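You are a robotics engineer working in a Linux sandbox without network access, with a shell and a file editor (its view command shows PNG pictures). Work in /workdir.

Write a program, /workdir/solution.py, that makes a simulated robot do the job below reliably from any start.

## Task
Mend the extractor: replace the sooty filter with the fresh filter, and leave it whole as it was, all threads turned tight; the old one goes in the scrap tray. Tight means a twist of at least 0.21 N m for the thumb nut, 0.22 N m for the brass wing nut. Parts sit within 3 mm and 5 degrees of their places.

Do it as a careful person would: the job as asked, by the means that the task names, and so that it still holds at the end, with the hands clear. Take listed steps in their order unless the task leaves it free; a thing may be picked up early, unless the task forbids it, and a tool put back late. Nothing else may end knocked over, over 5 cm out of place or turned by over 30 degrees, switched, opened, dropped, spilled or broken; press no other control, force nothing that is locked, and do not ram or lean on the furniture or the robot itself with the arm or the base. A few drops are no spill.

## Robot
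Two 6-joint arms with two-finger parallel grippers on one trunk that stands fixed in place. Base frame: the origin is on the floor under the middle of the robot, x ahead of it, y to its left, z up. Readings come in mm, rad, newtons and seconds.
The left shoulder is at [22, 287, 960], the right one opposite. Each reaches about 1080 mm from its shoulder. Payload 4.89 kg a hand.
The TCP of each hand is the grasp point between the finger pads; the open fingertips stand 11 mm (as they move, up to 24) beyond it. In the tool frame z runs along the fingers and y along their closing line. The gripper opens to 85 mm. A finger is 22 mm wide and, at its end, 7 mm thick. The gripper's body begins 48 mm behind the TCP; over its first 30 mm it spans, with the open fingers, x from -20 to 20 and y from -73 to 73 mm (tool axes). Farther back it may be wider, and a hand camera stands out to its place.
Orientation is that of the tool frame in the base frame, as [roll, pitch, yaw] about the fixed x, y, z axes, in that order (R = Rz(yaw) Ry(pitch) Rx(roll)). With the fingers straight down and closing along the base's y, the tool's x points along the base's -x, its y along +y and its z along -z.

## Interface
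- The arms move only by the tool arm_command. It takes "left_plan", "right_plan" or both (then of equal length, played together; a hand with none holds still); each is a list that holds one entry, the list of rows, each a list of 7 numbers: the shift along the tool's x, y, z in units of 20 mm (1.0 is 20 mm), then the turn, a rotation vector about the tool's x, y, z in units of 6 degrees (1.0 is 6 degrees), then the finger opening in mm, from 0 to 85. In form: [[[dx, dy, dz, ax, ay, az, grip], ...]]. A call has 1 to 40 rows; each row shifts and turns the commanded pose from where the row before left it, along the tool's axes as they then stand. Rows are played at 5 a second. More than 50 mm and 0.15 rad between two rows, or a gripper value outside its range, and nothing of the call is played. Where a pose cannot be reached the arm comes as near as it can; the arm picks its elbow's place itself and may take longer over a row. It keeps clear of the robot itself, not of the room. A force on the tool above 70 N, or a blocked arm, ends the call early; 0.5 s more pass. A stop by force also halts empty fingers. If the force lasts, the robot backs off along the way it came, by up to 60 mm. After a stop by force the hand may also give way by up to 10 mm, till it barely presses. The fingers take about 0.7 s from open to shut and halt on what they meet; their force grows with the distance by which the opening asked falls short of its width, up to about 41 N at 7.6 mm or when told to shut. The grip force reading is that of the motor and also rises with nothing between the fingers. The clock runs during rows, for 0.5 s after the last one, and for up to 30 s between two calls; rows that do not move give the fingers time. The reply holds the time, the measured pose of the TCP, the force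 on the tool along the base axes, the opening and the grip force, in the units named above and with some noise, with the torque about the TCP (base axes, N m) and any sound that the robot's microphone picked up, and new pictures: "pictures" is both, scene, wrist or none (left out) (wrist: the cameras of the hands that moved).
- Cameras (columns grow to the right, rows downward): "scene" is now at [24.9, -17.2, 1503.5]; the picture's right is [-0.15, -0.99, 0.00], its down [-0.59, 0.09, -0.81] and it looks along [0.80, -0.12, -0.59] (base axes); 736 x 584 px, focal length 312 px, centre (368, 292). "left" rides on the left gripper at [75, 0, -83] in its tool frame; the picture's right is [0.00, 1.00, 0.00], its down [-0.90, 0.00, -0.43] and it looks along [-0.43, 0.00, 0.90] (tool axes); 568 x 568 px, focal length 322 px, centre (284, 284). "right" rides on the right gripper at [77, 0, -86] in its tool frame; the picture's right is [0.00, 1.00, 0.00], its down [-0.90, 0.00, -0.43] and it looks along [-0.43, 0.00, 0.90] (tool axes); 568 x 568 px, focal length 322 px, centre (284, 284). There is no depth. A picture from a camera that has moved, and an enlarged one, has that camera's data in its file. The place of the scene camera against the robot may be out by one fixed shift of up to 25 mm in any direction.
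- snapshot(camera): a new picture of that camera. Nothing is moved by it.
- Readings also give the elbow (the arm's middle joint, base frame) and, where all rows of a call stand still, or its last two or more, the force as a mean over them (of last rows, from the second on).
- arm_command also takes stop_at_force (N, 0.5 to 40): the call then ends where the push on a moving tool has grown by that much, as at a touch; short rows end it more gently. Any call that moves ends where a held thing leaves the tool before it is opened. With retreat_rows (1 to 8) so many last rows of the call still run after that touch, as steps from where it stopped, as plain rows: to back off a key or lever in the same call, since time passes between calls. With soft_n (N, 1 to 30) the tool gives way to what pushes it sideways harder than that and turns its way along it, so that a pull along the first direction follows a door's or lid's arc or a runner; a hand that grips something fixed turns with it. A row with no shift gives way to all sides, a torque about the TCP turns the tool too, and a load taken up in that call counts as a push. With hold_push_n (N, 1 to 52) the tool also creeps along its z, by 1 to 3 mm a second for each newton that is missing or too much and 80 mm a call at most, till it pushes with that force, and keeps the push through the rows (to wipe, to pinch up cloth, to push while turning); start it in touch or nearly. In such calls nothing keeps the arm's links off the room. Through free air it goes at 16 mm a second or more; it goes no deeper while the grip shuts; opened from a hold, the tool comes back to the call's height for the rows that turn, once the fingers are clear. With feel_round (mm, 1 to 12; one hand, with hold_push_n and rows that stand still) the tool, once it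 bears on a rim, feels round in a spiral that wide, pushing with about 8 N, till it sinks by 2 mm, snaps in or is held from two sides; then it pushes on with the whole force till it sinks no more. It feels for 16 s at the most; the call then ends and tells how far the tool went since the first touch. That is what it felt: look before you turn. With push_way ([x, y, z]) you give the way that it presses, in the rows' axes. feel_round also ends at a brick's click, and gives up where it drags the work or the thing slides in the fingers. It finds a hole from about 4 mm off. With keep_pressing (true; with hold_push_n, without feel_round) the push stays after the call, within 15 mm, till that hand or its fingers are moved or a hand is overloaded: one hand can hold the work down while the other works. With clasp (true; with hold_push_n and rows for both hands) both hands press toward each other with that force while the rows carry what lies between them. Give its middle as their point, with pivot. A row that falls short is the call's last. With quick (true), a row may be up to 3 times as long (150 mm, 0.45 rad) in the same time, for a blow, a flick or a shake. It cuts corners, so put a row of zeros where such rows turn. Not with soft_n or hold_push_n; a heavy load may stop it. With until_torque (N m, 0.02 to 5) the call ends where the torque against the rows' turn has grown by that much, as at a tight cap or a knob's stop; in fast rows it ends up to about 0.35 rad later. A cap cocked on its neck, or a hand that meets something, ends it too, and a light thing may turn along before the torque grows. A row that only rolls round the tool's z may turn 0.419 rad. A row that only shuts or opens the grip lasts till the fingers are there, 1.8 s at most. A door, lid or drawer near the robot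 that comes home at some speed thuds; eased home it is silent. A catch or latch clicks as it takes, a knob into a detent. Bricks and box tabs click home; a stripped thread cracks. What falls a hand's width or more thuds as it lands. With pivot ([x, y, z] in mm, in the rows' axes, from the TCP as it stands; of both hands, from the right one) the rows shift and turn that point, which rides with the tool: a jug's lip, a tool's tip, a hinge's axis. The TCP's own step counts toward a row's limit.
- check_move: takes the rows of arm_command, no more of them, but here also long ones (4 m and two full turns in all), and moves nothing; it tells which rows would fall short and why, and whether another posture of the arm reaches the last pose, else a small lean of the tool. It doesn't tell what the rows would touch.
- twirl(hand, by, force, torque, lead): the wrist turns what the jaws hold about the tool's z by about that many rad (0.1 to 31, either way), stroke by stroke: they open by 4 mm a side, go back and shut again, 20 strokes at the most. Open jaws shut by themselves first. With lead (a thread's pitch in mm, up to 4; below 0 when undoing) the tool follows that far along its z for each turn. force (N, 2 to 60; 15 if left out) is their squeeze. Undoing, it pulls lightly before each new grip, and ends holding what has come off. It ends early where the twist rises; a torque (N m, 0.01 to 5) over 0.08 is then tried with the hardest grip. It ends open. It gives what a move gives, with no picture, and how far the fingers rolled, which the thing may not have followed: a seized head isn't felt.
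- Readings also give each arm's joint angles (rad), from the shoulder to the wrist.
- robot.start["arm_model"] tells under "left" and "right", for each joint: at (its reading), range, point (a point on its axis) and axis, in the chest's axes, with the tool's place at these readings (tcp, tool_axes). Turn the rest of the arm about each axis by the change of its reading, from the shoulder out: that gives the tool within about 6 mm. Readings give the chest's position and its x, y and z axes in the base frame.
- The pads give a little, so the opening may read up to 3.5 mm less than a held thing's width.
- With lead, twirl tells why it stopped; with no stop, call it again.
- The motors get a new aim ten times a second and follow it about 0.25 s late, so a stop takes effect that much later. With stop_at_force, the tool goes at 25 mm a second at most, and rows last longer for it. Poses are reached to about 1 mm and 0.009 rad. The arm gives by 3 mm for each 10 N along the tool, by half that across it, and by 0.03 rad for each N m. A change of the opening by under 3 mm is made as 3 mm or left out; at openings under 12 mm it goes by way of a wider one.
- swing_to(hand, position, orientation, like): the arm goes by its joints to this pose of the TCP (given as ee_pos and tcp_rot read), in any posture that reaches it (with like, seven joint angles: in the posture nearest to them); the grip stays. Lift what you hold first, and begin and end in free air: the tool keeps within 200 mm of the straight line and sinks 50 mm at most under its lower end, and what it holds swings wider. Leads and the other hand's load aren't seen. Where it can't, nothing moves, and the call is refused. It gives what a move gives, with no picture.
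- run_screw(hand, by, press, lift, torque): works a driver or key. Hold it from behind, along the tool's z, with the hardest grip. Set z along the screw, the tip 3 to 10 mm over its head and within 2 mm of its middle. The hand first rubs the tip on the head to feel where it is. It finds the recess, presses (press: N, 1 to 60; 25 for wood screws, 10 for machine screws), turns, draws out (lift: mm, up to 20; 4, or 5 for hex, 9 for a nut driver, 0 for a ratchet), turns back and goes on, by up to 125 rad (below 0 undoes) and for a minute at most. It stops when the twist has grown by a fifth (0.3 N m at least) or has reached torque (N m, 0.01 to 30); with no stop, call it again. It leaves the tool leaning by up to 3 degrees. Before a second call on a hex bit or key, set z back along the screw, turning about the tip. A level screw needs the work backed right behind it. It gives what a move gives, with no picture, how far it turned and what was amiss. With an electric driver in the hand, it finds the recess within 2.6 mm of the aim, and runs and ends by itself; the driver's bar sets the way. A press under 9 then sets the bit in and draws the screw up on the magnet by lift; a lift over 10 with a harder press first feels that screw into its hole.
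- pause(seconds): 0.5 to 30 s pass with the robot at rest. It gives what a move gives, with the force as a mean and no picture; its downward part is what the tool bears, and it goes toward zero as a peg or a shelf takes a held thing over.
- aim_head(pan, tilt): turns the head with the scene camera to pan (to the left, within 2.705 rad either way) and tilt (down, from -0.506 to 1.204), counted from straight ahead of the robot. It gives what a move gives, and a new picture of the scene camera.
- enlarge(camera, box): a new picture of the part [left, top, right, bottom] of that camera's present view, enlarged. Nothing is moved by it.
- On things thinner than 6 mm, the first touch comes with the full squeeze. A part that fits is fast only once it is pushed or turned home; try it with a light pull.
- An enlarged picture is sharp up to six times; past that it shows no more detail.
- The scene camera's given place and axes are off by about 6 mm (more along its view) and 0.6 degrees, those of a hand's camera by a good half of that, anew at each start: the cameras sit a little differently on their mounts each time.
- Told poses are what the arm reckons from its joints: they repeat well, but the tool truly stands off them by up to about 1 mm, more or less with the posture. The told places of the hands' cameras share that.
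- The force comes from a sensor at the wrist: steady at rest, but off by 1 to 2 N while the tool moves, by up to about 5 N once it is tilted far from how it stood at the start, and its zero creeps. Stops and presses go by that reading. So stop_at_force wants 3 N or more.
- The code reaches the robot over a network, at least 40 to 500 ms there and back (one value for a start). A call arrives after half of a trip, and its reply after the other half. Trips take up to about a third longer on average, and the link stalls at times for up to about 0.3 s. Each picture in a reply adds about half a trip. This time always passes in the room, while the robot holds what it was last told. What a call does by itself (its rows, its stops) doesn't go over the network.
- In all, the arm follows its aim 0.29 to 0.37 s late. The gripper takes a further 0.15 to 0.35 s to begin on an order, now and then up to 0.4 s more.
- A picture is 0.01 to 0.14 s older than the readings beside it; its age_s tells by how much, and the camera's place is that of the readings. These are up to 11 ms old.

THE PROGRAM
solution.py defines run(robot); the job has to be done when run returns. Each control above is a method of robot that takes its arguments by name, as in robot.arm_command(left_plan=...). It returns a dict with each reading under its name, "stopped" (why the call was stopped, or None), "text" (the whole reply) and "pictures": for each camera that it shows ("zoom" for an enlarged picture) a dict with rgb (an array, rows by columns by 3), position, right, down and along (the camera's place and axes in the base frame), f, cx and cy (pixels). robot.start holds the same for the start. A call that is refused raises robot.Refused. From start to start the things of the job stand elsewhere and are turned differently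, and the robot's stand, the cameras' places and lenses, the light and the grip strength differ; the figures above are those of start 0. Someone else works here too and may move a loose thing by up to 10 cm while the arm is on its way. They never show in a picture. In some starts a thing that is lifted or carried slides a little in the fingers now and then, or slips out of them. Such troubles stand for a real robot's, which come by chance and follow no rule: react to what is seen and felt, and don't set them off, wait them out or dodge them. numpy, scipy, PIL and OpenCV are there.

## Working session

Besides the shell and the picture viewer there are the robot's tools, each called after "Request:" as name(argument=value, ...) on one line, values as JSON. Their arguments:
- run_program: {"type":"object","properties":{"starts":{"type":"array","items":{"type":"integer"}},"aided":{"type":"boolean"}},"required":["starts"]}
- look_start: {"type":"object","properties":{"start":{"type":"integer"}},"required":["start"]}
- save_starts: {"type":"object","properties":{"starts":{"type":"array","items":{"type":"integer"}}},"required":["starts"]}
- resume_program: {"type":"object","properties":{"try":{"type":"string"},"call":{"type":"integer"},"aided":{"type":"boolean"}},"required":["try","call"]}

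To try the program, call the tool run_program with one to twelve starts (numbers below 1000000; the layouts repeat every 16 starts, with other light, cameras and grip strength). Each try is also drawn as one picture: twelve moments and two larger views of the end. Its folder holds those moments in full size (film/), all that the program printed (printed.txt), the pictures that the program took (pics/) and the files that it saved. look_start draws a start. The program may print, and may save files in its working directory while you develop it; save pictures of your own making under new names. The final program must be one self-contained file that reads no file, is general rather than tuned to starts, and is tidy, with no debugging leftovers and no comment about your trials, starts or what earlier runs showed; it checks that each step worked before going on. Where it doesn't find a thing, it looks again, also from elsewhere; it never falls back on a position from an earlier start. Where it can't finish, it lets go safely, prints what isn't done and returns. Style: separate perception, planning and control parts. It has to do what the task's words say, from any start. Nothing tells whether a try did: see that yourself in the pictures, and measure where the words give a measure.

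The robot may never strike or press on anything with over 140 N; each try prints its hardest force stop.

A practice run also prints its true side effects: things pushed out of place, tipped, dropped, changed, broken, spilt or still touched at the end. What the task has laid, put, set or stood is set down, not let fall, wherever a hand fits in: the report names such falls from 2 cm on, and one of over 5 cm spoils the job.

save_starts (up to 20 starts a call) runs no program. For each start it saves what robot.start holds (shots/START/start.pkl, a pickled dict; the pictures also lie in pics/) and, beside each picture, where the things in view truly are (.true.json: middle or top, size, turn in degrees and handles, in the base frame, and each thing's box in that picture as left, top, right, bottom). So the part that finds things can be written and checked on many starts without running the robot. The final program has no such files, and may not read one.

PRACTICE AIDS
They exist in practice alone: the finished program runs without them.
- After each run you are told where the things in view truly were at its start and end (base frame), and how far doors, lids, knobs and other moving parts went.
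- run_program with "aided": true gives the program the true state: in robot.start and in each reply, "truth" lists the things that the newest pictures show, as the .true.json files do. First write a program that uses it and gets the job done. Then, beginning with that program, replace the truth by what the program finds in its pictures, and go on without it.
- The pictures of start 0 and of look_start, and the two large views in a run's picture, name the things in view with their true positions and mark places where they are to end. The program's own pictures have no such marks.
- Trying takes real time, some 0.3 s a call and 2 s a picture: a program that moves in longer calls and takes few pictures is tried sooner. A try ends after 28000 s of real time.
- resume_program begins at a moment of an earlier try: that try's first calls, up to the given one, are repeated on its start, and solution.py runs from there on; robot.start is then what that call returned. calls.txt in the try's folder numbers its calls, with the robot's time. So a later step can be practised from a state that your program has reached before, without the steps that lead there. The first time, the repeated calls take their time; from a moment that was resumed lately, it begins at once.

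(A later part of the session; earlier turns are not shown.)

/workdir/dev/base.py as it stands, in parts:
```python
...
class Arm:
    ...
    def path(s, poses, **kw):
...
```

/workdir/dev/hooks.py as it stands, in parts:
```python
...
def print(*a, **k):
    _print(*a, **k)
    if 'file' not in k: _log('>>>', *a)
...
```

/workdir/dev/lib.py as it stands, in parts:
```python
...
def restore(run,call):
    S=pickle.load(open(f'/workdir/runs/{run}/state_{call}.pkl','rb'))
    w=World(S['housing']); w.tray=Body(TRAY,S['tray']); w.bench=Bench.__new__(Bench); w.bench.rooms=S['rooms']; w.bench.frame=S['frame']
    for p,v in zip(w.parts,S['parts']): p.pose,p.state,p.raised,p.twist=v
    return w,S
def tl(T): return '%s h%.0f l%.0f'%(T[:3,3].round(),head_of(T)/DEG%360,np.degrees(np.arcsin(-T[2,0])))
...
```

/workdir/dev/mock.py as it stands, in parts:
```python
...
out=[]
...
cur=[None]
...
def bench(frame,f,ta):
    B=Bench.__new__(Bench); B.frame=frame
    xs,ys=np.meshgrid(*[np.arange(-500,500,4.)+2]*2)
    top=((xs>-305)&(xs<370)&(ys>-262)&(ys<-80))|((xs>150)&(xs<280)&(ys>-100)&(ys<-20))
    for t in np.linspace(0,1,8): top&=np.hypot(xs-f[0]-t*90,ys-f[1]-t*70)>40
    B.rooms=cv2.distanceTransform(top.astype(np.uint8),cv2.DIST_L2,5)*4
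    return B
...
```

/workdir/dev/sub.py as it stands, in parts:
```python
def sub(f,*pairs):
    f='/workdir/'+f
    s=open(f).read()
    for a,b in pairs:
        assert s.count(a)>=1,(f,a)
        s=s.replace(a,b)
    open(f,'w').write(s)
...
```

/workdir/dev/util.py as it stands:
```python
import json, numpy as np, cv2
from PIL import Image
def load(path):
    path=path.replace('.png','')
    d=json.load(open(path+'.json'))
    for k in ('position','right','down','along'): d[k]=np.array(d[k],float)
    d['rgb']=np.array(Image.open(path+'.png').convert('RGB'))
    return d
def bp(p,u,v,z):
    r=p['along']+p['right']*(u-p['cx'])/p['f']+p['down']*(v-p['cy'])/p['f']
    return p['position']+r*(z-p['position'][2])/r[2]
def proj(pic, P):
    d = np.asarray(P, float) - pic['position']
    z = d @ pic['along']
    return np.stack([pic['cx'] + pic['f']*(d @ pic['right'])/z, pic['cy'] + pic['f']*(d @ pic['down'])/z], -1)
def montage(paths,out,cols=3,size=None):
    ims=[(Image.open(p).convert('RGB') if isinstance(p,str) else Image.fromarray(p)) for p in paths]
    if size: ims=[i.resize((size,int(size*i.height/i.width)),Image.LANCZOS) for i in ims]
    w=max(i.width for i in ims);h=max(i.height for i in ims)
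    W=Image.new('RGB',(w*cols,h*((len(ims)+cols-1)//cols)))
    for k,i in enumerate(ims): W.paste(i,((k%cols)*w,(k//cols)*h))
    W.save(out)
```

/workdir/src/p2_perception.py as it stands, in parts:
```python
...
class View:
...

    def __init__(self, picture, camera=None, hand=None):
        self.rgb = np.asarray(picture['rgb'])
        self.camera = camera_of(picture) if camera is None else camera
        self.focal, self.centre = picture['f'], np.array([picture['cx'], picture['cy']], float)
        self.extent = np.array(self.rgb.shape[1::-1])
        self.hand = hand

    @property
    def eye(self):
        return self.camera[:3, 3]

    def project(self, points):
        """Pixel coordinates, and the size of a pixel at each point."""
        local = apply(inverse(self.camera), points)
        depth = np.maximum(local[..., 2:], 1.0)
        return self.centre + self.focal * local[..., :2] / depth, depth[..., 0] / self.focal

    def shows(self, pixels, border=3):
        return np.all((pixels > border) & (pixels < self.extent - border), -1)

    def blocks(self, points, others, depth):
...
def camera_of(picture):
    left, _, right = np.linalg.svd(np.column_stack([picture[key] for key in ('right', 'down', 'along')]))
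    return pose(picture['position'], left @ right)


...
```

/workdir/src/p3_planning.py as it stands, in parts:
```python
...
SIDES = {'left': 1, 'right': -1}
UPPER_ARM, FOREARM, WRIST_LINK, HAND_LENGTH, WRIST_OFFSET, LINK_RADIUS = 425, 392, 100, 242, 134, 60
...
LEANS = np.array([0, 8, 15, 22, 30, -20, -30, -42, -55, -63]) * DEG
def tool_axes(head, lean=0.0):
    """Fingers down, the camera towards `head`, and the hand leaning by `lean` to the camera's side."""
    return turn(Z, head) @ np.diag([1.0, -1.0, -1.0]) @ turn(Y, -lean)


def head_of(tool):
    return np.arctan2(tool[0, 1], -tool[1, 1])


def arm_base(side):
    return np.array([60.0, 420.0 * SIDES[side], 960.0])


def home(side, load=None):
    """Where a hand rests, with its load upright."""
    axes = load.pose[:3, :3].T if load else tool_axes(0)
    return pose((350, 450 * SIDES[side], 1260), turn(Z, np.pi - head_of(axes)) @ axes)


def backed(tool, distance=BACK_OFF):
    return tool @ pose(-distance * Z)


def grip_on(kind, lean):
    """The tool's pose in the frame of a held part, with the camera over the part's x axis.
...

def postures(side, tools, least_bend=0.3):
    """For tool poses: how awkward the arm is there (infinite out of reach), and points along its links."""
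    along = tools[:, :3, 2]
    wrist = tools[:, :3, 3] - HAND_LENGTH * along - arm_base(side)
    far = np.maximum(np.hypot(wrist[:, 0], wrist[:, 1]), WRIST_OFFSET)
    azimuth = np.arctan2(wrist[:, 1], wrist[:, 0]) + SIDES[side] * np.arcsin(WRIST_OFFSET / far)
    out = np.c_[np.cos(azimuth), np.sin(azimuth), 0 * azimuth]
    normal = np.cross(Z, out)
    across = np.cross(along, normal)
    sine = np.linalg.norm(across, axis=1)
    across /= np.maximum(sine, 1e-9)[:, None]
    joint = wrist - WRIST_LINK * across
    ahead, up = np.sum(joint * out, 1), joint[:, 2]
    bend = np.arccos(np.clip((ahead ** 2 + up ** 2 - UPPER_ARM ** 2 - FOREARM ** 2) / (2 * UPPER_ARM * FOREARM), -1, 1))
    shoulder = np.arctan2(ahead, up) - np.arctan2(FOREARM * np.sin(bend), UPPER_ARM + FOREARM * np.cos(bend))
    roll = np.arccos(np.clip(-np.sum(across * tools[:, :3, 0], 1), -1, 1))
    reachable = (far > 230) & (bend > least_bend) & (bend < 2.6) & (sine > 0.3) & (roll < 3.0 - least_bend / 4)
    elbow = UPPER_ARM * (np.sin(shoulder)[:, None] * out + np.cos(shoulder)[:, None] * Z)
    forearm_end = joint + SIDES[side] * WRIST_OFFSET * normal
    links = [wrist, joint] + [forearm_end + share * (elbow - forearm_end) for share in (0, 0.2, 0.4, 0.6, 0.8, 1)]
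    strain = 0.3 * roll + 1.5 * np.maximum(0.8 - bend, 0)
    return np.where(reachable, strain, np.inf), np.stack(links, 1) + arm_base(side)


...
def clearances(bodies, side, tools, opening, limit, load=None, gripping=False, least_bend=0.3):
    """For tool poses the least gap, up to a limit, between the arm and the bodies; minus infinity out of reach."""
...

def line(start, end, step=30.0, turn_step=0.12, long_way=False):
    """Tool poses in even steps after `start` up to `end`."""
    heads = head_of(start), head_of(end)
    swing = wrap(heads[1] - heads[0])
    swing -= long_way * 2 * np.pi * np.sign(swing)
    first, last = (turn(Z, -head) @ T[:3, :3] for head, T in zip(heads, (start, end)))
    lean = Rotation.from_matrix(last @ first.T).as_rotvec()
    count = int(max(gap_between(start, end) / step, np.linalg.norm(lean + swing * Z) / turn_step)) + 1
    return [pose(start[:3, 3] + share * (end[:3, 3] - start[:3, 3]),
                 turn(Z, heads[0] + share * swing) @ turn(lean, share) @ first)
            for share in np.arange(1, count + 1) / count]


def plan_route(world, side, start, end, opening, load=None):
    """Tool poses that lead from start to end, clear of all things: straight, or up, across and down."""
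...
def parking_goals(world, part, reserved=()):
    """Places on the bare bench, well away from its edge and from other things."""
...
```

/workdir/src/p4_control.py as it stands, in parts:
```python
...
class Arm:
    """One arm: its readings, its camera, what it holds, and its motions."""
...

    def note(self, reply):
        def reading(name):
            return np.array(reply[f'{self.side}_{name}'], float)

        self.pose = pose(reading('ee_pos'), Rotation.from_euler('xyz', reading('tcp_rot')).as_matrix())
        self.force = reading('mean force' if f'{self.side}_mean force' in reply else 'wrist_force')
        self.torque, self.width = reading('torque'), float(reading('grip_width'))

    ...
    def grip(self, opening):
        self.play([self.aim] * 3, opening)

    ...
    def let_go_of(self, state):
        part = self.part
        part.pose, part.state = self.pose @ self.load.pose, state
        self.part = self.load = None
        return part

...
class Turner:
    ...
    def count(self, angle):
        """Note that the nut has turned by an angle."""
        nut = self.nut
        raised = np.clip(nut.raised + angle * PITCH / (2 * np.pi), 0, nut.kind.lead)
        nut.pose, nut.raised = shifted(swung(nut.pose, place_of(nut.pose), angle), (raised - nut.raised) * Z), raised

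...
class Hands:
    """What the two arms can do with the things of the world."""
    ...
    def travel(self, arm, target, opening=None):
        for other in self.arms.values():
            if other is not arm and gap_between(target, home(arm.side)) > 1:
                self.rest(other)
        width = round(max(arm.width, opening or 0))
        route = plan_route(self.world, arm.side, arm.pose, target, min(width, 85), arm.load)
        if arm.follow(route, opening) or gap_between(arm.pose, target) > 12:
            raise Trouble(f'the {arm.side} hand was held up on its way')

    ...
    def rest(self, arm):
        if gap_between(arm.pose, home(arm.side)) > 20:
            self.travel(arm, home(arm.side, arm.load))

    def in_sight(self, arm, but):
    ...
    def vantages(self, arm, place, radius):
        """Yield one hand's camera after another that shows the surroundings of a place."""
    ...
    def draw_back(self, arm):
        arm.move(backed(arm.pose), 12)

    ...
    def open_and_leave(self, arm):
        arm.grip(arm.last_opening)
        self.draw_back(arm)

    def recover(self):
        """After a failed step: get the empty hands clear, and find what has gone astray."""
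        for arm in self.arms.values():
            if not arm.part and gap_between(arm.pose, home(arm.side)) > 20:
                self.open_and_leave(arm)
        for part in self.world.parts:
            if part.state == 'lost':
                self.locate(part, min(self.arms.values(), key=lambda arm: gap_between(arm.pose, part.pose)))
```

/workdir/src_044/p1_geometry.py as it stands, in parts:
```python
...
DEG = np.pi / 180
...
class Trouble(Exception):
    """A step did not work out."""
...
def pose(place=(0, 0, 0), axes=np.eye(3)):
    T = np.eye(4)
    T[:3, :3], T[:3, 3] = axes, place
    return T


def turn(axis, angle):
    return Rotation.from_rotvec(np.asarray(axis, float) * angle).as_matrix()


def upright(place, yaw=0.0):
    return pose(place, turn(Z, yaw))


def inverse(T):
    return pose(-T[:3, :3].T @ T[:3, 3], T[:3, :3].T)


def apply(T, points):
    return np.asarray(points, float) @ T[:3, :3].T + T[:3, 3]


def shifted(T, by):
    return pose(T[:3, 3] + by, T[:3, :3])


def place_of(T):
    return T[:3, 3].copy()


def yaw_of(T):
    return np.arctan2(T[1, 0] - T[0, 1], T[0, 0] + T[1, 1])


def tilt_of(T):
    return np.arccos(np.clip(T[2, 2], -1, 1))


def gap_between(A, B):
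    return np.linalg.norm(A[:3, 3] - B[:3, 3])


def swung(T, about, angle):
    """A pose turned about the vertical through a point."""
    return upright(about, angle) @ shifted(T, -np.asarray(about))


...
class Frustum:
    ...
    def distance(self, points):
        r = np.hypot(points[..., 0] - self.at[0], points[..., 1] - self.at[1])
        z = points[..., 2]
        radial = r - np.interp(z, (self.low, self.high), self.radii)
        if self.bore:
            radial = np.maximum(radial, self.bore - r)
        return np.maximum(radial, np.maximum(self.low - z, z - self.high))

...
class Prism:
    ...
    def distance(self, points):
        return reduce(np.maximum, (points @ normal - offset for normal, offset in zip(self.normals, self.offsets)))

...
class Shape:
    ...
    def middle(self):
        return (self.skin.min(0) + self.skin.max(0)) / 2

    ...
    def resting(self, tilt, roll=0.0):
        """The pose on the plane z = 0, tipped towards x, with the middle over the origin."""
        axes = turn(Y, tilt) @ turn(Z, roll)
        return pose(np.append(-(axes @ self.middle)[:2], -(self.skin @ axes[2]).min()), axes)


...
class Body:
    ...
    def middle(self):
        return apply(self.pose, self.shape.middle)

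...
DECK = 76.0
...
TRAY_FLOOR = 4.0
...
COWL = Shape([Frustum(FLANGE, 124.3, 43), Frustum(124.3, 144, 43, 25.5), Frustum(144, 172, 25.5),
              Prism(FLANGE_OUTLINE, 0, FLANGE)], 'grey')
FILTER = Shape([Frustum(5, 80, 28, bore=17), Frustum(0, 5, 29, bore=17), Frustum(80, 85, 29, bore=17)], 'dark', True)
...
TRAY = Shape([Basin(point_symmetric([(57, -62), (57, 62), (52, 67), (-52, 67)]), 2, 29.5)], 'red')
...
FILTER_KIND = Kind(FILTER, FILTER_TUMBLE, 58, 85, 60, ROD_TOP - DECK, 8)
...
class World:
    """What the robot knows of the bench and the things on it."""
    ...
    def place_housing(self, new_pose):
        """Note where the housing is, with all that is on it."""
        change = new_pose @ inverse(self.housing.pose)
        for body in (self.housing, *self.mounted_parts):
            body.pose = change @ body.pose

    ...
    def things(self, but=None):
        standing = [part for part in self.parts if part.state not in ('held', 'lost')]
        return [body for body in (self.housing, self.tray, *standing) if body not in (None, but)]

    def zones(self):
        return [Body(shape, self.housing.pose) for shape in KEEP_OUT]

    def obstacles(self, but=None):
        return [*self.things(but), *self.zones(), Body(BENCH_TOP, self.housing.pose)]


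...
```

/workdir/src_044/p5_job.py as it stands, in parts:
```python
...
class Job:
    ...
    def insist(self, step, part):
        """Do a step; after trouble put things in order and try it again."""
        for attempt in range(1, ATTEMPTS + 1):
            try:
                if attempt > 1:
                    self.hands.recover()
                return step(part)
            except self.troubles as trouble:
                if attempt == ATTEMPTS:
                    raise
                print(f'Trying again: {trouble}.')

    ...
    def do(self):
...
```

View /workdir/runs/045_start306/film.png

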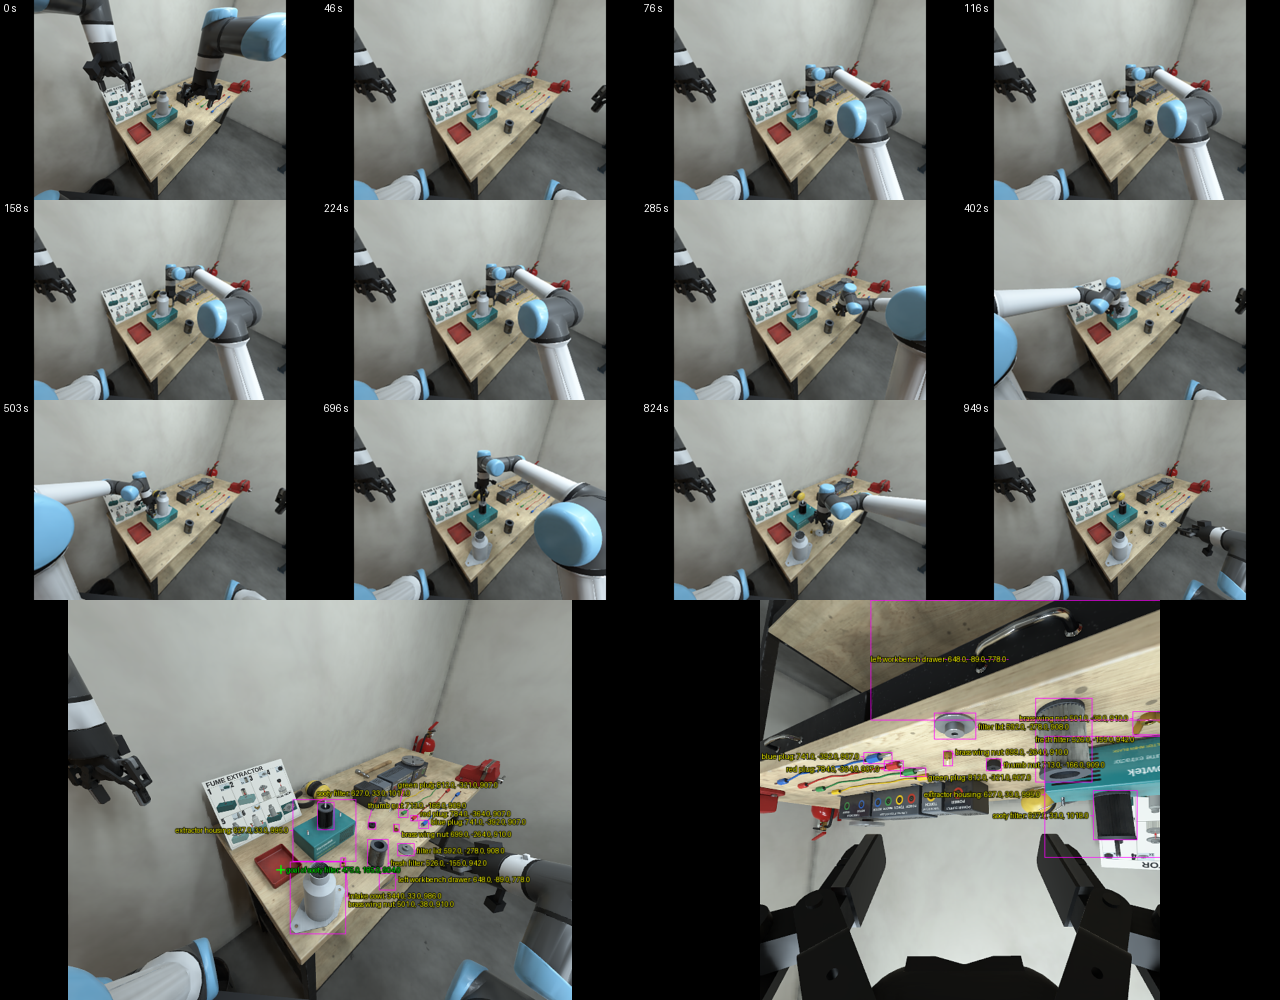

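```bash
cd /workdir && sed -n 300,350p runs/045_start306/calls.txt | cut -c1-100 | paste - - - ; ls runs/045_start306/pics | tail -12; cat dev/mock.py; cat dev/mc.py
```

```text
300 839.0 s enlarge	301 845.7 s arm_command	302 846.1 s enlarge
303 848.5 s arm_command	304 852.5 s arm_command	305 854.9 s arm_command
306 857.0 s arm_command	307 859.2 s arm_command	308 859.5 s enlarge
309 862.1 s enlarge	310 864.1 s arm_command	311 866.2 s arm_command
312 876.9 s arm_command	313 877.3 s enlarge	314 879.1 s arm_command
315 881.9 s arm_command	316 882.2 s enlarge	317 883.8 s arm_command
318 885.8 s arm_command	319 889.9 s arm_command	320 890.2 s enlarge
321 899.2 s arm_command	322 899.6 s enlarge	323 901.9 s arm_command
324 904.8 s arm_command	325 907.1 s arm_command	326 909.0 s arm_command
327 911.2 s arm_command	328 911.6 s enlarge	329 915.1 s enlarge
330 917.2 s arm_command	331 919.3 s arm_command	332 921.9 s arm_command
333 924.1 s arm_command	334 926.8 s arm_command	335 929.0 s arm_command
336 931.7 s arm_command	337 933.6 s arm_command	338 936.2 s arm_command
339 937.4 s arm_command	340 940.0 s arm_command	341 941.2 s arm_command
342 943.6 s arm_command	343 944.8 s arm_command	344 947.4 s arm_command
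345 948.5 s arm_command		
363_zoom.json
363_zoom.png
366_zoom.json
366_zoom.png
370_zoom.json
370_zoom.png
372_zoom.json
372_zoom.png
378_zoom.json
378_zoom.png
379_zoom.json
379_zoom.png
import lib
from lib import *
import time, sys
C={0:(698,-38),5:(698,-38),6:(698,-38),8:(698,-38),12:(698,-38),1:(698,33),15:(698,33),2:(627,33),9:(627,33),3:(769,33),4:(769,33),11:(769,33),7:(769,104),10:(663,-2),13:(627,-38),14:(733,68)}
F=[(37,-163),(75,-154),(62,-204),(166,-104),(64,-190),(-47,-177),(73,-153),(87,-125),(176,-196),(182,10),(-1,-124),(186,-88),(198,-7),(178,-78),(205,66),(20,-163)]
out=[]
def tl(T): return 'h%.0f l%.0f'%(head_of(T)/DEG%360,np.degrees(np.arcsin(-T[2,0])))
def init(s,robot,side):
    s.side=side; s.opening=s.last_opening=85; s.part=s.load=None; s.pose=s.aim=home(side); s.width=85; s.camera=type('c',(),{'arm':s})()
def play(s,poses,opening=None,**k):
    s.opening=s.opening if opening is None else opening; s.last_opening=s.opening or s.last_opening
    bad=~np.isfinite(postures(s.side,np.array(poses),0.1)[0])
    if bad.any(): out.append('[UNREACH %s]'%sys._getframe(1).f_code.co_name)
    s.pose=s.aim=poses[-1]; s.width=s.opening or cur[0].kind.width
Arm.__init__=init; Arm.play=play
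def lower(s,tool,catch,depth):
    h=0 if depth==7 else s.part.kind.lead
    s.play([shifted(tool,h*Z)]); return h
Arm.lower=lower
lib.look_at=lambda cam,body,others,radius=10: body.pose
lib.look_at_load=lambda cam,load,m: load.pose
Camera.__init__=lambda s,*a: None
def undo(s):
    s.nut.pose=shifted(s.nut.pose,7.5*Z); s.nut.raised=7.5; s.angle=s.window.width
    s.expected_yaw=s.window.start+s.angle+10*DEG
    s.arm.play([s.tool(s.angle)],0); s.comes_off(); out.append('U(%s W%.0f %s)'%(s.arm.side[0],s.window.width/DEG,tl(s.arm.pose).split()[1]))
def do_up(s):
    s.nut.pose=shifted(s.nut.pose,-7.5*Z); s.nut.raised=0; s.angle=s.window.width*float(sys.argv[2]) if len(sys.argv)>2 else s.window.width
    y=yaw_of(s.nut.pose)
    s.arm.play([s.tool(s.angle)],0); out.append('T(%s W%.0f %s a%.0f hold%.0f)'%(s.arm.side[0],s.window.width/DEG,tl(s.arm.pose).split()[1],s.window.wing_angle(y)/DEG,min(map(s.window.hold,y-SEATING))/DEG))
Turner.undo=undo; Turner.do_up=do_up
cur=[None]
_rel=Hands.release
def rel(s,arm,state,T):
    out.append('%s %s %s'%(arm.side[0],tl(arm.pose),apply(inverse(s.world.housing.pose),place_of(T))[:2].round().astype(int) if state=='loose' else '')); _rel(s,arm,state,T)
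Hands.release=rel
lib.print=lambda *a: out.append('<<%s>>'%a[0]) if 'tight' not in a[0] and 'replaced' not in a[0] else None
def bench(frame,f,ta):
    B=Bench.__new__(Bench); B.frame=frame
    xs,ys=np.meshgrid(*[np.arange(-500,500,4.)+2]*2)
    top=((xs>-305)&(xs<370)&(ys>-262)&(ys<-80))|((xs>150)&(xs<280)&(ys>-100)&(ys<-20))
    for t in np.linspace(0,1,8): top&=np.hypot(xs-f[0]-t*90,ys-f[1]-t*70)>40
    B.rooms=cv2.distanceTransform(top.astype(np.uint8),cv2.DIST_L2,5)*4
    return B
def run_one(L,f=None):
    out.clear(); t=time.time()
    job=Job(type('r',(),{'Refused':KeyError})())
    def survey():
        w=job.world=job.hands.world=World(upright((*C[L],900),-45*DEG)); fr=w.housing.pose
        w.tray=Body(TRAY,fr@pose((-182 if L==5 else -215,0,0))); w.bench=bench(fr,F[L],0)
        w.new_filter.pose=fr@pose((*(f or F[L]),0)); w.new_filter.state='loose'
        job.reserved=[Body(COWL,parking_goals(w,w.cowl).poses[0])]
    job.survey=survey
    ins=job.insist
    def insist(step,part):
        cur[0]=part; out.append('|'+step.__name__[0]+':'+part.name[:3]); ins(step,part)
    job.insist=insist
    job.do()
    print(L,C[L],' '.join(out),'%.0fs'%(time.time()-t),flush=True)
if __name__=='__main__':
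    for L in eval(sys.argv[1]): run_one(L)
"""Monte Carlo dry runs on real bench maps with things moved at random"""
import sys
seeds=eval(sys.argv[1]); sys.argv=sys.argv[:1]
from mock import *
import mock, re
def _loc(s,part,arm): part.state='loose'
Hands.locate=_loc
RUNS=[os.path.basename(r) for r in sorted(glob.glob('/workdir/runs/041_start*')+glob.glob('/workdir/runs/037_start*'))]
def run_mc(seed):
    rng=np.random.default_rng(seed); run=RUNS[seed%len(RUNS)]
    first=min(int(re.findall(r'state_(\d+)',f)[0]) for f in glob.glob(f'/workdir/runs/{run}/state_*.pkl'))
    out.clear(); t=time.time()
    job=Job(type('r',(),{'Refused':KeyError})())
    def survey():
        w,_=restore(run,first); job.world=job.hands.world=w
        w.place_housing(swung(shifted(w.housing.pose,rng.normal(size=3)*(2,2,.5)),place_of(w.housing.pose),rng.normal()*DEG))
        job.reserved=[Body(COWL,parking_goals(w,w.cowl).poses[0])]
    job.survey=survey
    ins=job.insist; when=rng.integers(12,size=2); n=[0]
    def disturb(part):
        w=job.world
        loose=[p for p in w.parts if p.state=='loose' and p is not w.old_filter]
        body=part if part.state=='loose' and rng.random()<0.6 else w.tray if w.old_filter.state!='loose' and rng.random()<0.3 else loose[rng.integers(len(loose))] if loose else None
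        if body is None: return
        for _ in range(200):
            a=rng.uniform(0,2*np.pi); T=swung(shifted(body.pose,rng.uniform(40,100)*turn(Z,a)[:,0]),place_of(body.pose),0)
            pts=apply(T,body.shape.skin)
            ab=apply(inverse(w.housing.pose),pts)
            if ab[:,1].min()>-255 and ab[:,0].min()>-310 and ab[:,0].max()<370 and ab[:,1].max()<100 and all(o.distance(pts).min()>8 for o in [*w.things(but=body),*w.zones()]):
                body.pose=T; out.append('{MOVE %s %s}'%(getattr(body,'name','tray')[:7],apply(inverse(w.housing.pose),place_of(T))[:2].round())); return
    def insist(step,part):
        for _ in range((when==n[0]).sum()): disturb(part)
        n[0]+=1
        cur[0]=part; out.append('|'+step.__name__[0]+':'+part.name[:3]); ins(step,part)
    job.insist=insist
    try: job.do()
    except Exception as e:
        import traceback; out.append('<<CRASH %s>>'%traceback.format_exc()[-400:])
    s=' '.join(out)
    flag='FAIL' if 'CRASH' in s or job.world.wing_nuts[0].state!='screwed' or 'T(' not in s.split('|')[-1] or s.count('|')<12 else 'retry' if '<<' in s or 'UNREACH' in s else 'ok'
    print(seed,run[4:],flag,'%.0fs'%(time.time()-t),s if flag!='ok' else '',flush=True)
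    if flag=='FAIL':
        w=job.world
        pickle.dump(dict(housing=w.housing.pose,tray=w.tray.pose,rooms=w.bench.rooms,frame=w.bench.frame,parts=[(p.pose,p.state,p.raised,p.twist) for p in w.parts],arms={k:(a.pose,a.part and a.part.name,a.load and a.load.pose) for k,a in job.hands.arms.items()}),open(f'/workdir/runs/mc/state_{seed}.pkl','wb'))
if __name__=='__main__':
    os.makedirs('/workdir/runs/mc',exist_ok=True)
    for s in seeds: run_mc(s)
```

```bash
cd /workdir && cat > /tmp/a306.py <<'EOF'
import sys; sys.path.insert(0,'/workdir/dev')
from lib import *
import lib, time
d=json.load(open('/workdir/runs/045_start306/pics/379_zoom.json'))
d0=json.load(open('/workdir/start0/pics/000_right.json'))
T0=pose([353.9,-158.5,1277.8],Rotation.from_euler('xyz',[-3.139,-0.002,-3.14]).as_matrix())
mount=inverse(T0)@camera_of(d0)
tool=camera_of(d)@inverse(mount)
print(tl(tool))
w=World(upright((627,33,900),-45*DEG)); w.tray=Body(TRAY,upright((475,185,900),-45*DEG))
for p,(x,y,a) in ((w.new_filter,(526,-155,0)),(w.lid,(592,-278,0)),(w.cowl,(344,33,-45)),(w.thumb_nut,(713,-166,0)),(w.wing_nuts[0],(699,-264,-164)),(w.wing_nuts[1],(501,-38,-15))):
    p.pose=upright((x,y,900),a*DEG); p.state='loose'
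for k in range(0,9):
    s=backed(tool,50*k)
    st,links=postures('right',s[None],0.12)
    t=time.time()
    try: r=len(plan_route(w,'right',s,home('right'),85))
    except NoWay: r='noway'
    print(k,tl(s),st,postures('right',s[None],0.3)[0],clearances(w.obstacles(),'right',s[None],85,40,least_bend=0.12),r,'%.1f'%(time.time()-t))
pickle.dump(tool,open('/tmp/tool306.pkl','wb'))
EOF
python /tmp/a306.py
```

```text
[ 559. -280.  963.] h195 l54
0 [ 559. -280.  963.] h195 l54 [0.08] [0.08] [28.47] 24 0.1
1 [ 520. -291.  993.] h195 l54 [inf] [inf] [-inf] noway 0.1
2 [ 481. -301. 1022.] h195 l54 [inf] [inf] [-inf] noway 0.1
3 [ 442. -312. 1051.] h195 l54 [inf] [inf] [-inf] noway 0.1
4 [ 402. -322. 1080.] h195 l54 [inf] [inf] [-inf] noway 0.1
5 [ 363. -332. 1110.] h195 l54 [inf] [inf] [-inf] noway 0.1
6 [ 324. -343. 1139.] h195 l54 [inf] [inf] [-inf] noway 0.1
7 [ 285. -353. 1168.] h195 l54 [inf] [inf] [-inf] noway 0.1
8 [ 246. -364. 1197.] h195 l54 [inf] [inf] [-inf] noway 0.1
```

```bash
cd /workdir && cat > dev/stuck.py <<'EOF'
"""How often is there no way home from a pose at which a hand may be left?"""
import sys; sys.path.insert(0,'/workdir/dev')
from lib import *
import time, re
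RUNS=[os.path.basename(r) for r in sorted(glob.glob('/workdir/runs/041_start*')+glob.glob('/workdir/runs/044_start*'))]
def world_for(rng):
    run=RUNS[rng.integers(len(RUNS))]
    calls=sorted(int(re.findall(r'state_(\d+)',f)[0]) for f in glob.glob(f'/workdir/runs/{run}/state_*.pkl'))
    w,_=restore(run,calls[rng.integers(len(calls))])
    return w
def sample(seed):
    rng=np.random.default_rng(seed); w=world_for(rng)
    while True:
        side=('left','right')[rng.integers(2)]
        ab=np.array([rng.uniform(-320,380),rng.uniform(-270,100),rng.choice([rng.uniform(10,60),rng.uniform(60,330)])])
        tool=pose(apply(w.housing.pose,ab),tool_axes(rng.uniform(0,2*np.pi),rng.choice(LEANS)))
        if not np.isfinite(postures(side,tool[None],0.22)[0][0]): continue
        if clearances(w.obstacles(),side,tool[None],85,12,least_bend=0.22)[0]>=8: return w,side,tool
if __name__=='__main__':
    bad=0; t0=time.time(); seeds=eval(sys.argv[1]); worst=0
    for seed in seeds:
        w,side,tool=sample(seed)
        t=time.time()
        try: plan_route(w,side,tool,home(side),85)
        except NoWay:
            bad+=1; wr=place_of(tool)-HAND_LENGTH*tool[:3,2]-arm_base(side)
            print(seed,side,tl(tool),'far %.0f'%np.hypot(*wr[:2]),'gap',clearances(w.obstacles(),side,tool[None],85,40,least_bend=0.22),'%.1fs'%(time.time()-t),flush=True)
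        worst=max(worst,time.time()-t)
    print(bad,'of',len(seeds),'%.0fs worst %.1f'%(time.time()-t0,worst))
EOF
(python dev/stuck.py "range(0,600)" > /tmp/s1.txt &  python dev/stuck.py "range(600,1200)" > /tmp/s2.txt; wait); cat /tmp/s1.txt /tmp/s2.txt | tail -70
```

```text
570 left [ 534. -247.  925.] h41 l-42 far 850 gap [8.53] 0.3s
1 of 600 32s worst 0.9
1134 right [501. 222. 956.] h25 l15 far 833 gap [13.32] 0.5s
1 of 600 41s worst 1.1
```

```bash
cd /workdir && grep -h "nips" runs/041_start*/log.txt runs/044_start*/log.txt runs/043_start*/log.txt | awk '$NF>0.46' | cut -c1-260 | head -30; grep -h "heard" runs/04[1-4]_start*/log.txt | sed 's/.*!!//' | sort | uniq -c | sort -rn | head
```

```text
1741.2 #729     nips 13:-4 17:15 21:22 25:32 29:32 33:32 37:27 41:24 45:20 49:15 53:9 57:5 61:-1 65:-7 69:12 73:47 77:51 81:61 -> 0.53
1696.8 #696     nips 0:26 4:51 8:51 12:69 -> 0.57
1621.6 #735     nips 11:-3 15:28 19:30 23:37 27:33 31:30 35:24 39:19 43:16 47:9 51:9 55:2 59:-7 63:12 67:40 71:44 75:56 -> 0.47
1599.2 #691     nips 0:67 4:90 8:101 -> 0.64
1680.8 #676     nips 1:1 5:24 9:26 13:38 17:35 21:29 25:25 29:21 33:16 37:10 41:4 45:2 49:-6 53:9 57:42 61:51 65:57 -> 0.50
1714.6 #654     nips 0:7 4:27 8:35 12:30 16:27 20:23 24:21 28:16 32:10 36:4 40:-1 44:2 48:14 52:41 56:50 60:52 -> 0.48
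1944.8 #680     nips 0:-0 4:-0 8:2 12:2 16:1 20:2 24:0 28:1 32:2 36:2 40:6 44:7 48:13 52:17 56:23 60:30 64:30 68:35 72:44 76:61 -> 0.47
2536.9 #896     nips 0:-39 4:-24 8:-26 12:-10 16:-8 20:-1 24:1 28:7 32:12 36:24 40:43 44:45 48:56 -> 0.48
1947.7 #791     nips 0:34 4:65 -> 0.50
2503.3 #1063     nips 0:-4 4:4 8:-1 12:15 16:22 20:24 24:32 28:28 32:26 36:33 40:37 44:45 48:62 -> 0.48
     12  heard: thud
      1  heard: thud, thud
```

```bash
cd /workdir && cat > dev/mc2.py <<'EOF'
"""Monte Carlo dry runs with parts that slip out, tumble, and are moved; poses are seen with small errors"""
import sys
seeds=eval(sys.argv[1]); sys.argv=sys.argv[:1]
from mock import *
import mock, re
RUNS=[os.path.basename(r) for r in sorted(glob.glob('/workdir/runs/041_start*')+glob.glob('/workdir/runs/044_start*'))]
G={}
def on_bench(w,pts):
    ab=apply(inverse(w.housing.pose),pts)
    return ab[:,1].min()>-262 and ab[:,0].min()>-320 and ab[:,0].max()<370 and ab[:,1].max()<130
def landing(w,part,at):
    rng=G['rng']; sh=part.shape
    for n in range(400):
        rests=((0,0),*part.kind.tumble.rests)
        tilt,roll=rests[0] if rng.random()<0.35 else rests[1+rng.integers(len(rests)-1)]
        xy=at[:2]+rng.normal(size=2)*(20+n/3)
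        for level in (DECK,TRAY_FLOOR,0):
            T=upright((*xy,w.bench_height+level),rng.uniform(0,2*np.pi))@sh.resting(tilt*DEG,roll*DEG)
            pts=apply(T,sh.skin)
            if level and not any(o.distance(np.array([[*xy,w.bench_height+level-1.5]])).min()<0.5 for o in (w.housing,w.tray)): continue
            if level==DECK and (sh.size>40 or rng.random()<0.7): continue
            if on_bench(w,pts) and all(o.distance(pts+Z).min()>0.2 and Body(sh,T).distance(apply(o.pose,o.shape.skin)-Z).min()>0.2 for o in [*w.things(but=part),*w.zones()]): return T
    raise KeyError('no landing')
def _loc(s,part,arm):
    w=s.world
    for cam in s.vantages(arm,np.append(part.middle[:2],w.bench_height+DECK/2),200):
        if G['rng'].random()<0.25: continue
        part.pose=G['true'].pop(part) if part in G['true'] else upright((*part.middle[:2],w.bench_height),yaw_of(part.pose)) if tilt_of(part.pose)<72*DEG else part.pose
        part.state='fallen' if part.is_tipped or part.bottom>w.bench_height+2 else 'loose'
        out.append('{AT %s t%.0f}'%(apply(inverse(w.housing.pose),part.middle).round(),tilt_of(part.pose)/DEG)); return
    raise Trouble('nowhere')
Hands.locate=_loc
def _find(s,body,arm,radius,name):
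    for cam in s.vantages(arm,body.middle,radius):
        if G['rng'].random()<0.25: continue
        return body.pose
    raise Trouble('nowhere '+name)
Hands.find=_find
def _look(cam,body,others,radius=10):
    who=sys._getframe(1).f_code.co_name
    if who=='confirm' and not isinstance(body,Part) and G['rng'].random()<0.08: out.append('{BLIND}'); return None
    return shifted(body.pose,G['rng'].normal(size=3)*(.8,.8,0))
lib.look_at=_look
_play=Arm.play
def play(s,poses,opening=None,**k):
    rng=G['rng']
    if s.part and G['slips']>0 and s.part in G['victims'] and rng.random()<0.15 and sys._getframe(1).f_code.co_name!='comes_off':
        G['slips']-=1; poses=poses[:1+rng.integers(len(poses))]
        _play(s,poses,opening,**k); s.width=0
        part=s.let_go_of('lost'); G['true'][part]=landing(G['job'].world,part,part.middle)
        out.append('{SLIP}'); raise Trouble('slip')
    return _play(s,poses,opening,**k)
Arm.play=play
def run_mc(seed):
    rng=np.random.default_rng(seed); run=RUNS[seed%len(RUNS)]
    first=min(int(re.findall(r'state_(\d+)',f)[0]) for f in glob.glob(f'/workdir/runs/{run}/state_*.pkl'))
    out.clear(); t=time.time()
    job=Job(type('r',(),{'Refused':KeyError})()); G.update(rng=rng,job=job,true={},slips=2,victims=[])
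    def survey():
        w,_=restore(run,first); job.world=job.hands.world=w
        w.place_housing(swung(shifted(w.housing.pose,rng.normal(size=3)*(2,2,.5)),place_of(w.housing.pose),rng.normal()*DEG))
        job.reserved=[Body(COWL,parking_goals(w,w.cowl).poses[0])]
        G['victims']=[w.parts[k] for k in rng.choice(7,3,replace=False)]
    job.survey=survey
    ins=job.insist; done=[0]
    def insist(step,part):
        cur[0]=part; out.append('|'+step.__name__[0]+':'+part.name[:3]); ins(step,part); done[0]+=1
    job.insist=insist
    try: job.do()
    except Exception as e:
        import traceback; out.append('<<CRASH %s>>'%traceback.format_exc()[-400:])
    s=' '.join(out)
    flag='FAIL' if 'CRASH' in s or done[0]<12 else 'unreach' if 'UNREACH' in s else 'away' if any(gap_between(a.pose,home(a.side))>20 for a in job.hands.arms.values()) else 'ok'
    last=s.split('|')[-1]
    last=re.sub(r'(<<[^>]*>> )\1+',r'\1* ',last.replace('Trying again: ',''))
    print(seed,run[4:],flag,'%.0fs'%(time.time()-t),'slips',2-G['slips'],'retries',s.count('<<'),last[:420] if flag=='FAIL' else re.findall(r'\[UNREACH[^\]]*\]',s) if flag!='ok' else '',flush=True)
    if flag=='FAIL':
        w=job.world
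        pickle.dump(dict(housing=w.housing.pose,tray=w.tray.pose,rooms=w.bench.rooms,frame=w.bench.frame,parts=[(p.pose,p.state,p.raised,p.twist) for p in w.parts],arms={k:(a.pose,a.part and a.part.name,a.load and a.load.pose) for k,a in job.hands.arms.items()}),open(f'/workdir/runs/mc/state_{seed}.pkl','wb'))
if __name__=='__main__':
    os.makedirs('/workdir/runs/mc',exist_ok=True)
    for s in seeds: run_mc(s)
EOF
cat > /tmp/h.py <<'EOF'
import sys; sys.path.insert(0,'/workdir/dev')
from lib import *
for lean in LEANS:
    load=Body(FILTER,inverse(grip_on(FILTER_KIND,lean)))
    print(round(lean/DEG),[postures(s,home(s,load)[None],0.12)[0] for s in SIDES],tl(home('left',load)))
EOF
python /tmp/h.py; cd dev; export OMP_NUM_THREADS=1 OPENBLAS_NUM_THREADS=1; (timeout 540 python mc2.py "range(0,200,2)" > /tmp/m1.txt 2>&1 & timeout 540 python mc2.py "range(1,200,2)" > /tmp/m2.txt 2>&1; wait); cat /tmp/m1.txt /tmp/m2.txt | awk '{print $3}' | sort | uniq -c; grep -hv " ok " /tmp/m1.txt /tmp/m2.txt | cut -c1-420
```

```text
0 [array([0.17]), array([0.17])] [ 350.  450. 1260.] h180 l-0
8 [array([0.2]), array([0.2])] [ 350.  450. 1260.] h180 l8
15 [array([inf]), array([inf])] [ 350.  450. 1260.] h180 l15
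22 [array([inf]), array([inf])] [ 350.  450. 1260.] h180 l22
30 [array([inf]), array([inf])] [ 350.  450. 1260.] h180 l30
-20 [array([0.13]), array([0.13])] [ 350.  450. 1260.] h180 l-20
-30 [array([0.11]), array([0.11])] [ 350.  450. 1260.] h180 l-30
-42 [array([0.08]), array([0.08])] [ 350.  450. 1260.] h180 l-42
-55 [array([0.06]), array([0.06])] [ 350.  450. 1260.] h180 l-55
-63 [array([0.05]), array([0.05])] [ 350.  450. 1260.] h180 l-63
      8 FAIL
     25 ok
0 start192 FAIL 29s slips 1 retries 10 s:soo <<the sooty filter is not found again where it was seen.>> [UNREACH play] [UNREACH play] <<the sooty filter is not found again where it was seen.>> [UNREACH play] [UNREACH play] <<the sooty filter is not found again where it was seen.>> [UNREACH play] [UNREACH play] <<the sooty filter is not found again where it was seen.>> [UNREACH play] [UNREACH play] <<the sooty filter 
4 start198 FAIL 7s slips 2 retries 9 p:cow {SLIP} <<slip.>> {AT [-169. -160.   47.] t96} <<no hand could take the cowl straight to its place.>> {AT [-169. -160.   47.] t96} <<no hand could take the cowl straight to its place.>> {AT [-169. -160.   47.] t96} <<no hand could take the cowl straight to its place.>> {AT [-169. -160.   47.] t96} <<no hand could take the cowl straight to its place.>> {AT [-169. -160.   47.] 
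8 start202 FAIL 6s slips 1 retries 7 t:thu {SLIP} <<slip.>> {AT [ 7. 57. 90.] t90} <<no hand could take the thumb nut straight to its place.>> {AT [ 7. 57. 90.] t90} <<no hand could take the thumb nut straight to its place.>> {AT [ 7. 57. 90.] t90} <<no hand could take the thumb nut straight to its place.>> {AT [ 7. 57. 90.] t90} <<no hand could take the thumb nut straight to its place.>> {AT [ 7. 57. 90.] t90} <<no 
20 start192 FAIL 29s slips 2 retries 9 t:lef <<no hand could take the left wing nut straight to its place.>> {AT [-125.  -25.   10.] t0} <<no hand could take the left wing nut straight to its place.>> {AT [-125.  -25.   10.] t0} <<no hand could take the left wing nut straight to its place.>> {AT [-125.  -25.   10.] t0} <<no hand could take the left wing nut straight to its place.>> [UNREACH play] {AT [-125.  -25.   1
22 start195 FAIL 14s slips 2 retries 9 f:cow r h180 l-0 [-177 -177] <<no hand could take the cowl straight to its place.>> {SLIP} <<slip.>> {AT [168. -67.  86.] t0} <<the right hand cannot bring the cowl to its place.>> * r h165 l-55 [-197 -198]
24 start198 FAIL 6s slips 2 retries 7 t:thu {SLIP} <<slip.>> {AT [ 259. -111.    9.] t0} {SLIP} <<slip.>> {AT [31. 49. 90.] t90} <<no hand could take the thumb nut straight to its place.>> {AT [31. 49. 90.] t90} <<no hand could take the thumb nut straight to its place.>> {AT [31. 49. 90.] t90} <<no hand could take the thumb nut straight to its place.>> {AT [31. 49. 90.] t90} <<no hand could take the thumb nut straigh
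7 start201 FAIL 12s slips 1 retries 7 t:lef {SLIP} <<slip.>> {AT [-122.    1.    8.] t90} <<no hand could take the left wing nut straight to its place.>> {AT [-122.    1.    8.] t90} <<no hand could take the left wing nut straight to its place.>> {AT [-122.    1.    8.] t90} <<no hand could take the left wing nut straight to its place.>> {AT [-122.    1.    8.] t90} <<no hand could take the left wing nut straight to 
11 start207 FAIL 3s slips 1 retries 7 p:rig U(r W90 l15) {SLIP} <<slip.>> {AT [ 71. -49.  84.] t90} <<no hand could take the right wing nut straight to its place.>> {AT [ 71. -49.  84.] t90} <<no hand could take the right wing nut straight to its place.>> [UNREACH play] {AT [ 71. -49.  84.] t90} <<no hand could take the right wing nut straight to its place.>> [UNREACH play] [UNREACH play] {AT [ 71. -49.  84.] t90} <<
```

```bash
cd /workdir && cat > /tmp/fix.py <<'EOF'
import sys; sys.path.insert(0,'/workdir/dev')
from sub import sub
sub('src/p3_planning.py',
("""    axes = load.pose[:3, :3].T if load else tool_axes(0)
    return pose((350, 450 * SIDES[side], 1260), turn(Z, np.pi - head_of(axes)) @ axes)
""",
"""    axes = load.pose[:3, :3].T if load else tool_axes(0)
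    axes = turn(Z, np.pi - head_of(axes)) @ axes
    return pose((350 + HAND_LENGTH * max(axes[0, 2], 0), 450 * SIDES[side], 1260), axes)
"""),
('''def postures(side, tools, least_bend=0.3):
    """For tool poses: how awkward the arm is there (infinite out of reach), and points along its links."""
''',
'''def postures(side, tools, reserve=0.3):
    """For tool poses: how awkward the arm is there, and points along its links.

    It is infinitely awkward out of reach, or with less than the `reserve` left to the limits of reach.
    """
'''),
("""    reachable = (far > 230) & (bend > least_bend) & (bend < 2.6) & (sine > 0.3) & (roll < 3.0 - least_bend / 4)
""",
"""    reachable = np.min([(far - 215) / 100, bend, 3 * (2.64 - bend), 3 * (sine - 0.26), 4 * (3 - roll)], 0) > reserve
"""),
("least_bend","reserve"),
('''def line(start, end, step''',
'''def may_draw_back(world, side, tool, opening):
    """Whether a hand can draw back along its fingers without leaving its reach or coming near anything."""
    now, then = clearances(world.obstacles(), side, np.array([tool, backed(tool)]), opening, 8, reserve=0.2)
    return then >= max(now, 0)


def line(start, end, step'''))
sub('src/p4_control.py',
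("""            if other is not arm and gap_between(target, home(arm.side)) > 1:""",
 """            if other is not arm and gap_between(target, home(arm.side, arm.load)) > 1:"""),
("""        if gap_between(arm.pose, home(arm.side)) > 20:
            self.travel(arm, home(arm.side, arm.load))
""",
"""        if not arm.is_home:
            self.travel(arm, home(arm.side, arm.load))
"""),
("""            if not arm.part and gap_between(arm.pose, home(arm.side)) > 20:""",
 """            if not arm.part and not arm.is_home:"""),
("""    def note(self, reply):
""",
"""    @property
    def is_home(self):
        return gap_between(self.pose, home(self.side, self.load)) < 20

    def note(self, reply):
"""),
("""        arm.grip(arm.last_opening)
        self.draw_back(arm)
""",
"""        arm.grip(arm.last_opening)
        if may_draw_back(self.world, arm.side, arm.pose, arm.opening):
            self.draw_back(arm)
"""))
sub('dev/stuck.py',("least_bend","reserve"))
EOF
python /tmp/fix.py; python /tmp/h.py; cd dev; export OMP_NUM_THREADS=1 OPENBLAS_NUM_THREADS=1; (python mock.py "range(0,8)" > /tmp/k1.txt 2>&1 & python mock.py "range(8,16)" > /tmp/k2.txt 2>&1; wait); cat /tmp/k1.txt /tmp/k2.txt | python -c "
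import sys,re
for l in sys.stdin: print(l[:16],' '.join(re.findall(r'[UT]\([^)]*\)|<<[^>]*>>|\[UNR[^\]]*\]',l)),l.split()[-1])"
```

```text
0 [array([0.17]), array([0.17])] [ 350.  450. 1260.] h180 l-0
8 [array([0.17]), array([0.17])] [ 384.  450. 1260.] h180 l8
15 [array([0.17]), array([0.17])] [ 413.  450. 1260.] h180 l15
22 [array([0.16]), array([0.16])] [ 441.  450. 1260.] h180 l22
30 [array([0.16]), array([0.16])] [ 471.  450. 1260.] h180 l30
-20 [array([0.13]), array([0.13])] [ 350.  450. 1260.] h180 l-20
-30 [array([0.11]), array([0.11])] [ 350.  450. 1260.] h180 l-30
-42 [array([0.08]), array([0.08])] [ 350.  450. 1260.] h180 l-42
-55 [array([0.06]), array([0.06])] [ 350.  450. 1260.] h180 l-55
-63 [array([0.05]), array([0.05])] [ 350.  450. 1260.] h180 l-63
0 (698, -38) |p: U(r W104 l15) U(l W114 l15) U(r W180 l-0) T(r W180 l-0 a-10 hold37) T(l W114 l15 a112 hold29) T(r W104 l15 a112 hold19) 22s
1 (698, 33) |p:r U(r W92 l15) U(l W114 l15) U(l W180 l-0) T(l W180 l-0 a160 hold47) T(l W114 l15 a107 hold34) T(r W92 l15 a105 hold14) 28s
2 (627, 33) |p:r U(r W110 l15) U(l W114 l15) U(r W180 l-0) T(r W180 l-0 a-2 hold29) T(l W114 l15 a112 hold29) T(r W110 l15 a113 hold24) 25s
3 (769, 33) |p:r U(r W58 l-63) U(l W114 l15) U(l W180 l8) T(l W180 l8 a156 hold51) T(l W114 l15 a107 hold34) T(r W58 l-63 a82 hold3) 30s
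4 (769, 33) |p:r U(r W56 l-55) U(l W114 l15) U(l W180 l8) T(l W180 l8 a156 hold51) T(l W114 l15 a107 hold34) T(r W58 l-63 a82 hold3) 24s
5 (698, -38) |p: U(r W104 l15) U(l W114 l15) U(r W180 l-0) T(r W180 l-0 a5 hold25) T(l W114 l15 a112 hold29) T(r W104 l15 a112 hold19) 30s
6 (698, -38) |p: U(r W104 l15) U(l W114 l15) U(r W180 l-0) T(r W180 l-0 a-10 hold37) T(l W114 l15 a112 hold29) T(r W104 l15 a112 hold19) 23s
7 (769, 104) |p: U(r W56 l-63) U(l W114 l15) U(l W180 l-0) T(l W180 l-0 a-14 hold41) T(l W114 l15 a102 hold39) T(r W56 l-63 a85 hold-2) 20s
8 (698, -38) |p: U(r W104 l15) U(l W114 l15) U(r W180 l-0) T(r W180 l-0 a155 hold52) T(l W114 l15 a117 hold24) T(r W104 l15 a32 hold22) 23s
9 (627, 33) |p:r U(r W110 l15) U(l W114 l15) U(r W180 l-0) T(r W180 l-0 a163 hold44) T(l W114 l15 a112 hold29) T(r W110 l15 a113 hold24) 17s
10 (663, -2) |p: U(r W106 l15) U(l W114 l15) U(r W180 l-0) T(r W180 l-0 a144 hold63) T(l W114 l15 a112 hold29) T(r W106 l15 a114 hold19) 32s
11 (769, 33) |p: U(r W58 l-63) U(l W114 l15) U(l W180 l8) T(l W180 l8 a156 hold51) T(l W114 l15 a107 hold34) T(r W58 l-63 a82 hold3) 26s
12 (698, -38) |p U(r W104 l15) U(l W114 l15) U(r W180 l-0) T(r W180 l-0 a-10 hold37) T(l W114 l15 a112 hold29) T(r W104 l15 a112 hold19) 22s
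13 (627, -38) |p U(r W114 l-30) U(l W114 l15) U(l W180 l-0) T(l W180 l-0 a2 hold25) T(l W114 l15 a117 hold24) T(r W114 l-30 a82 hold59) 30s
14 (733, 68) |p: U(r W64 l-63) U(l W114 l15) U(l W180 l-0) T(l W180 l-0 a162 hold45) T(l W114 l15 a102 hold39) T(r W64 l-63 a83 hold8) 35s
15 (698, 33) |p: U(r W92 l15) U(l W114 l15) U(l W180 l-0) T(l W180 l-0 a160 hold47) T(l W114 l15 a107 hold34) T(r W92 l15 a105 hold14) 33s
```

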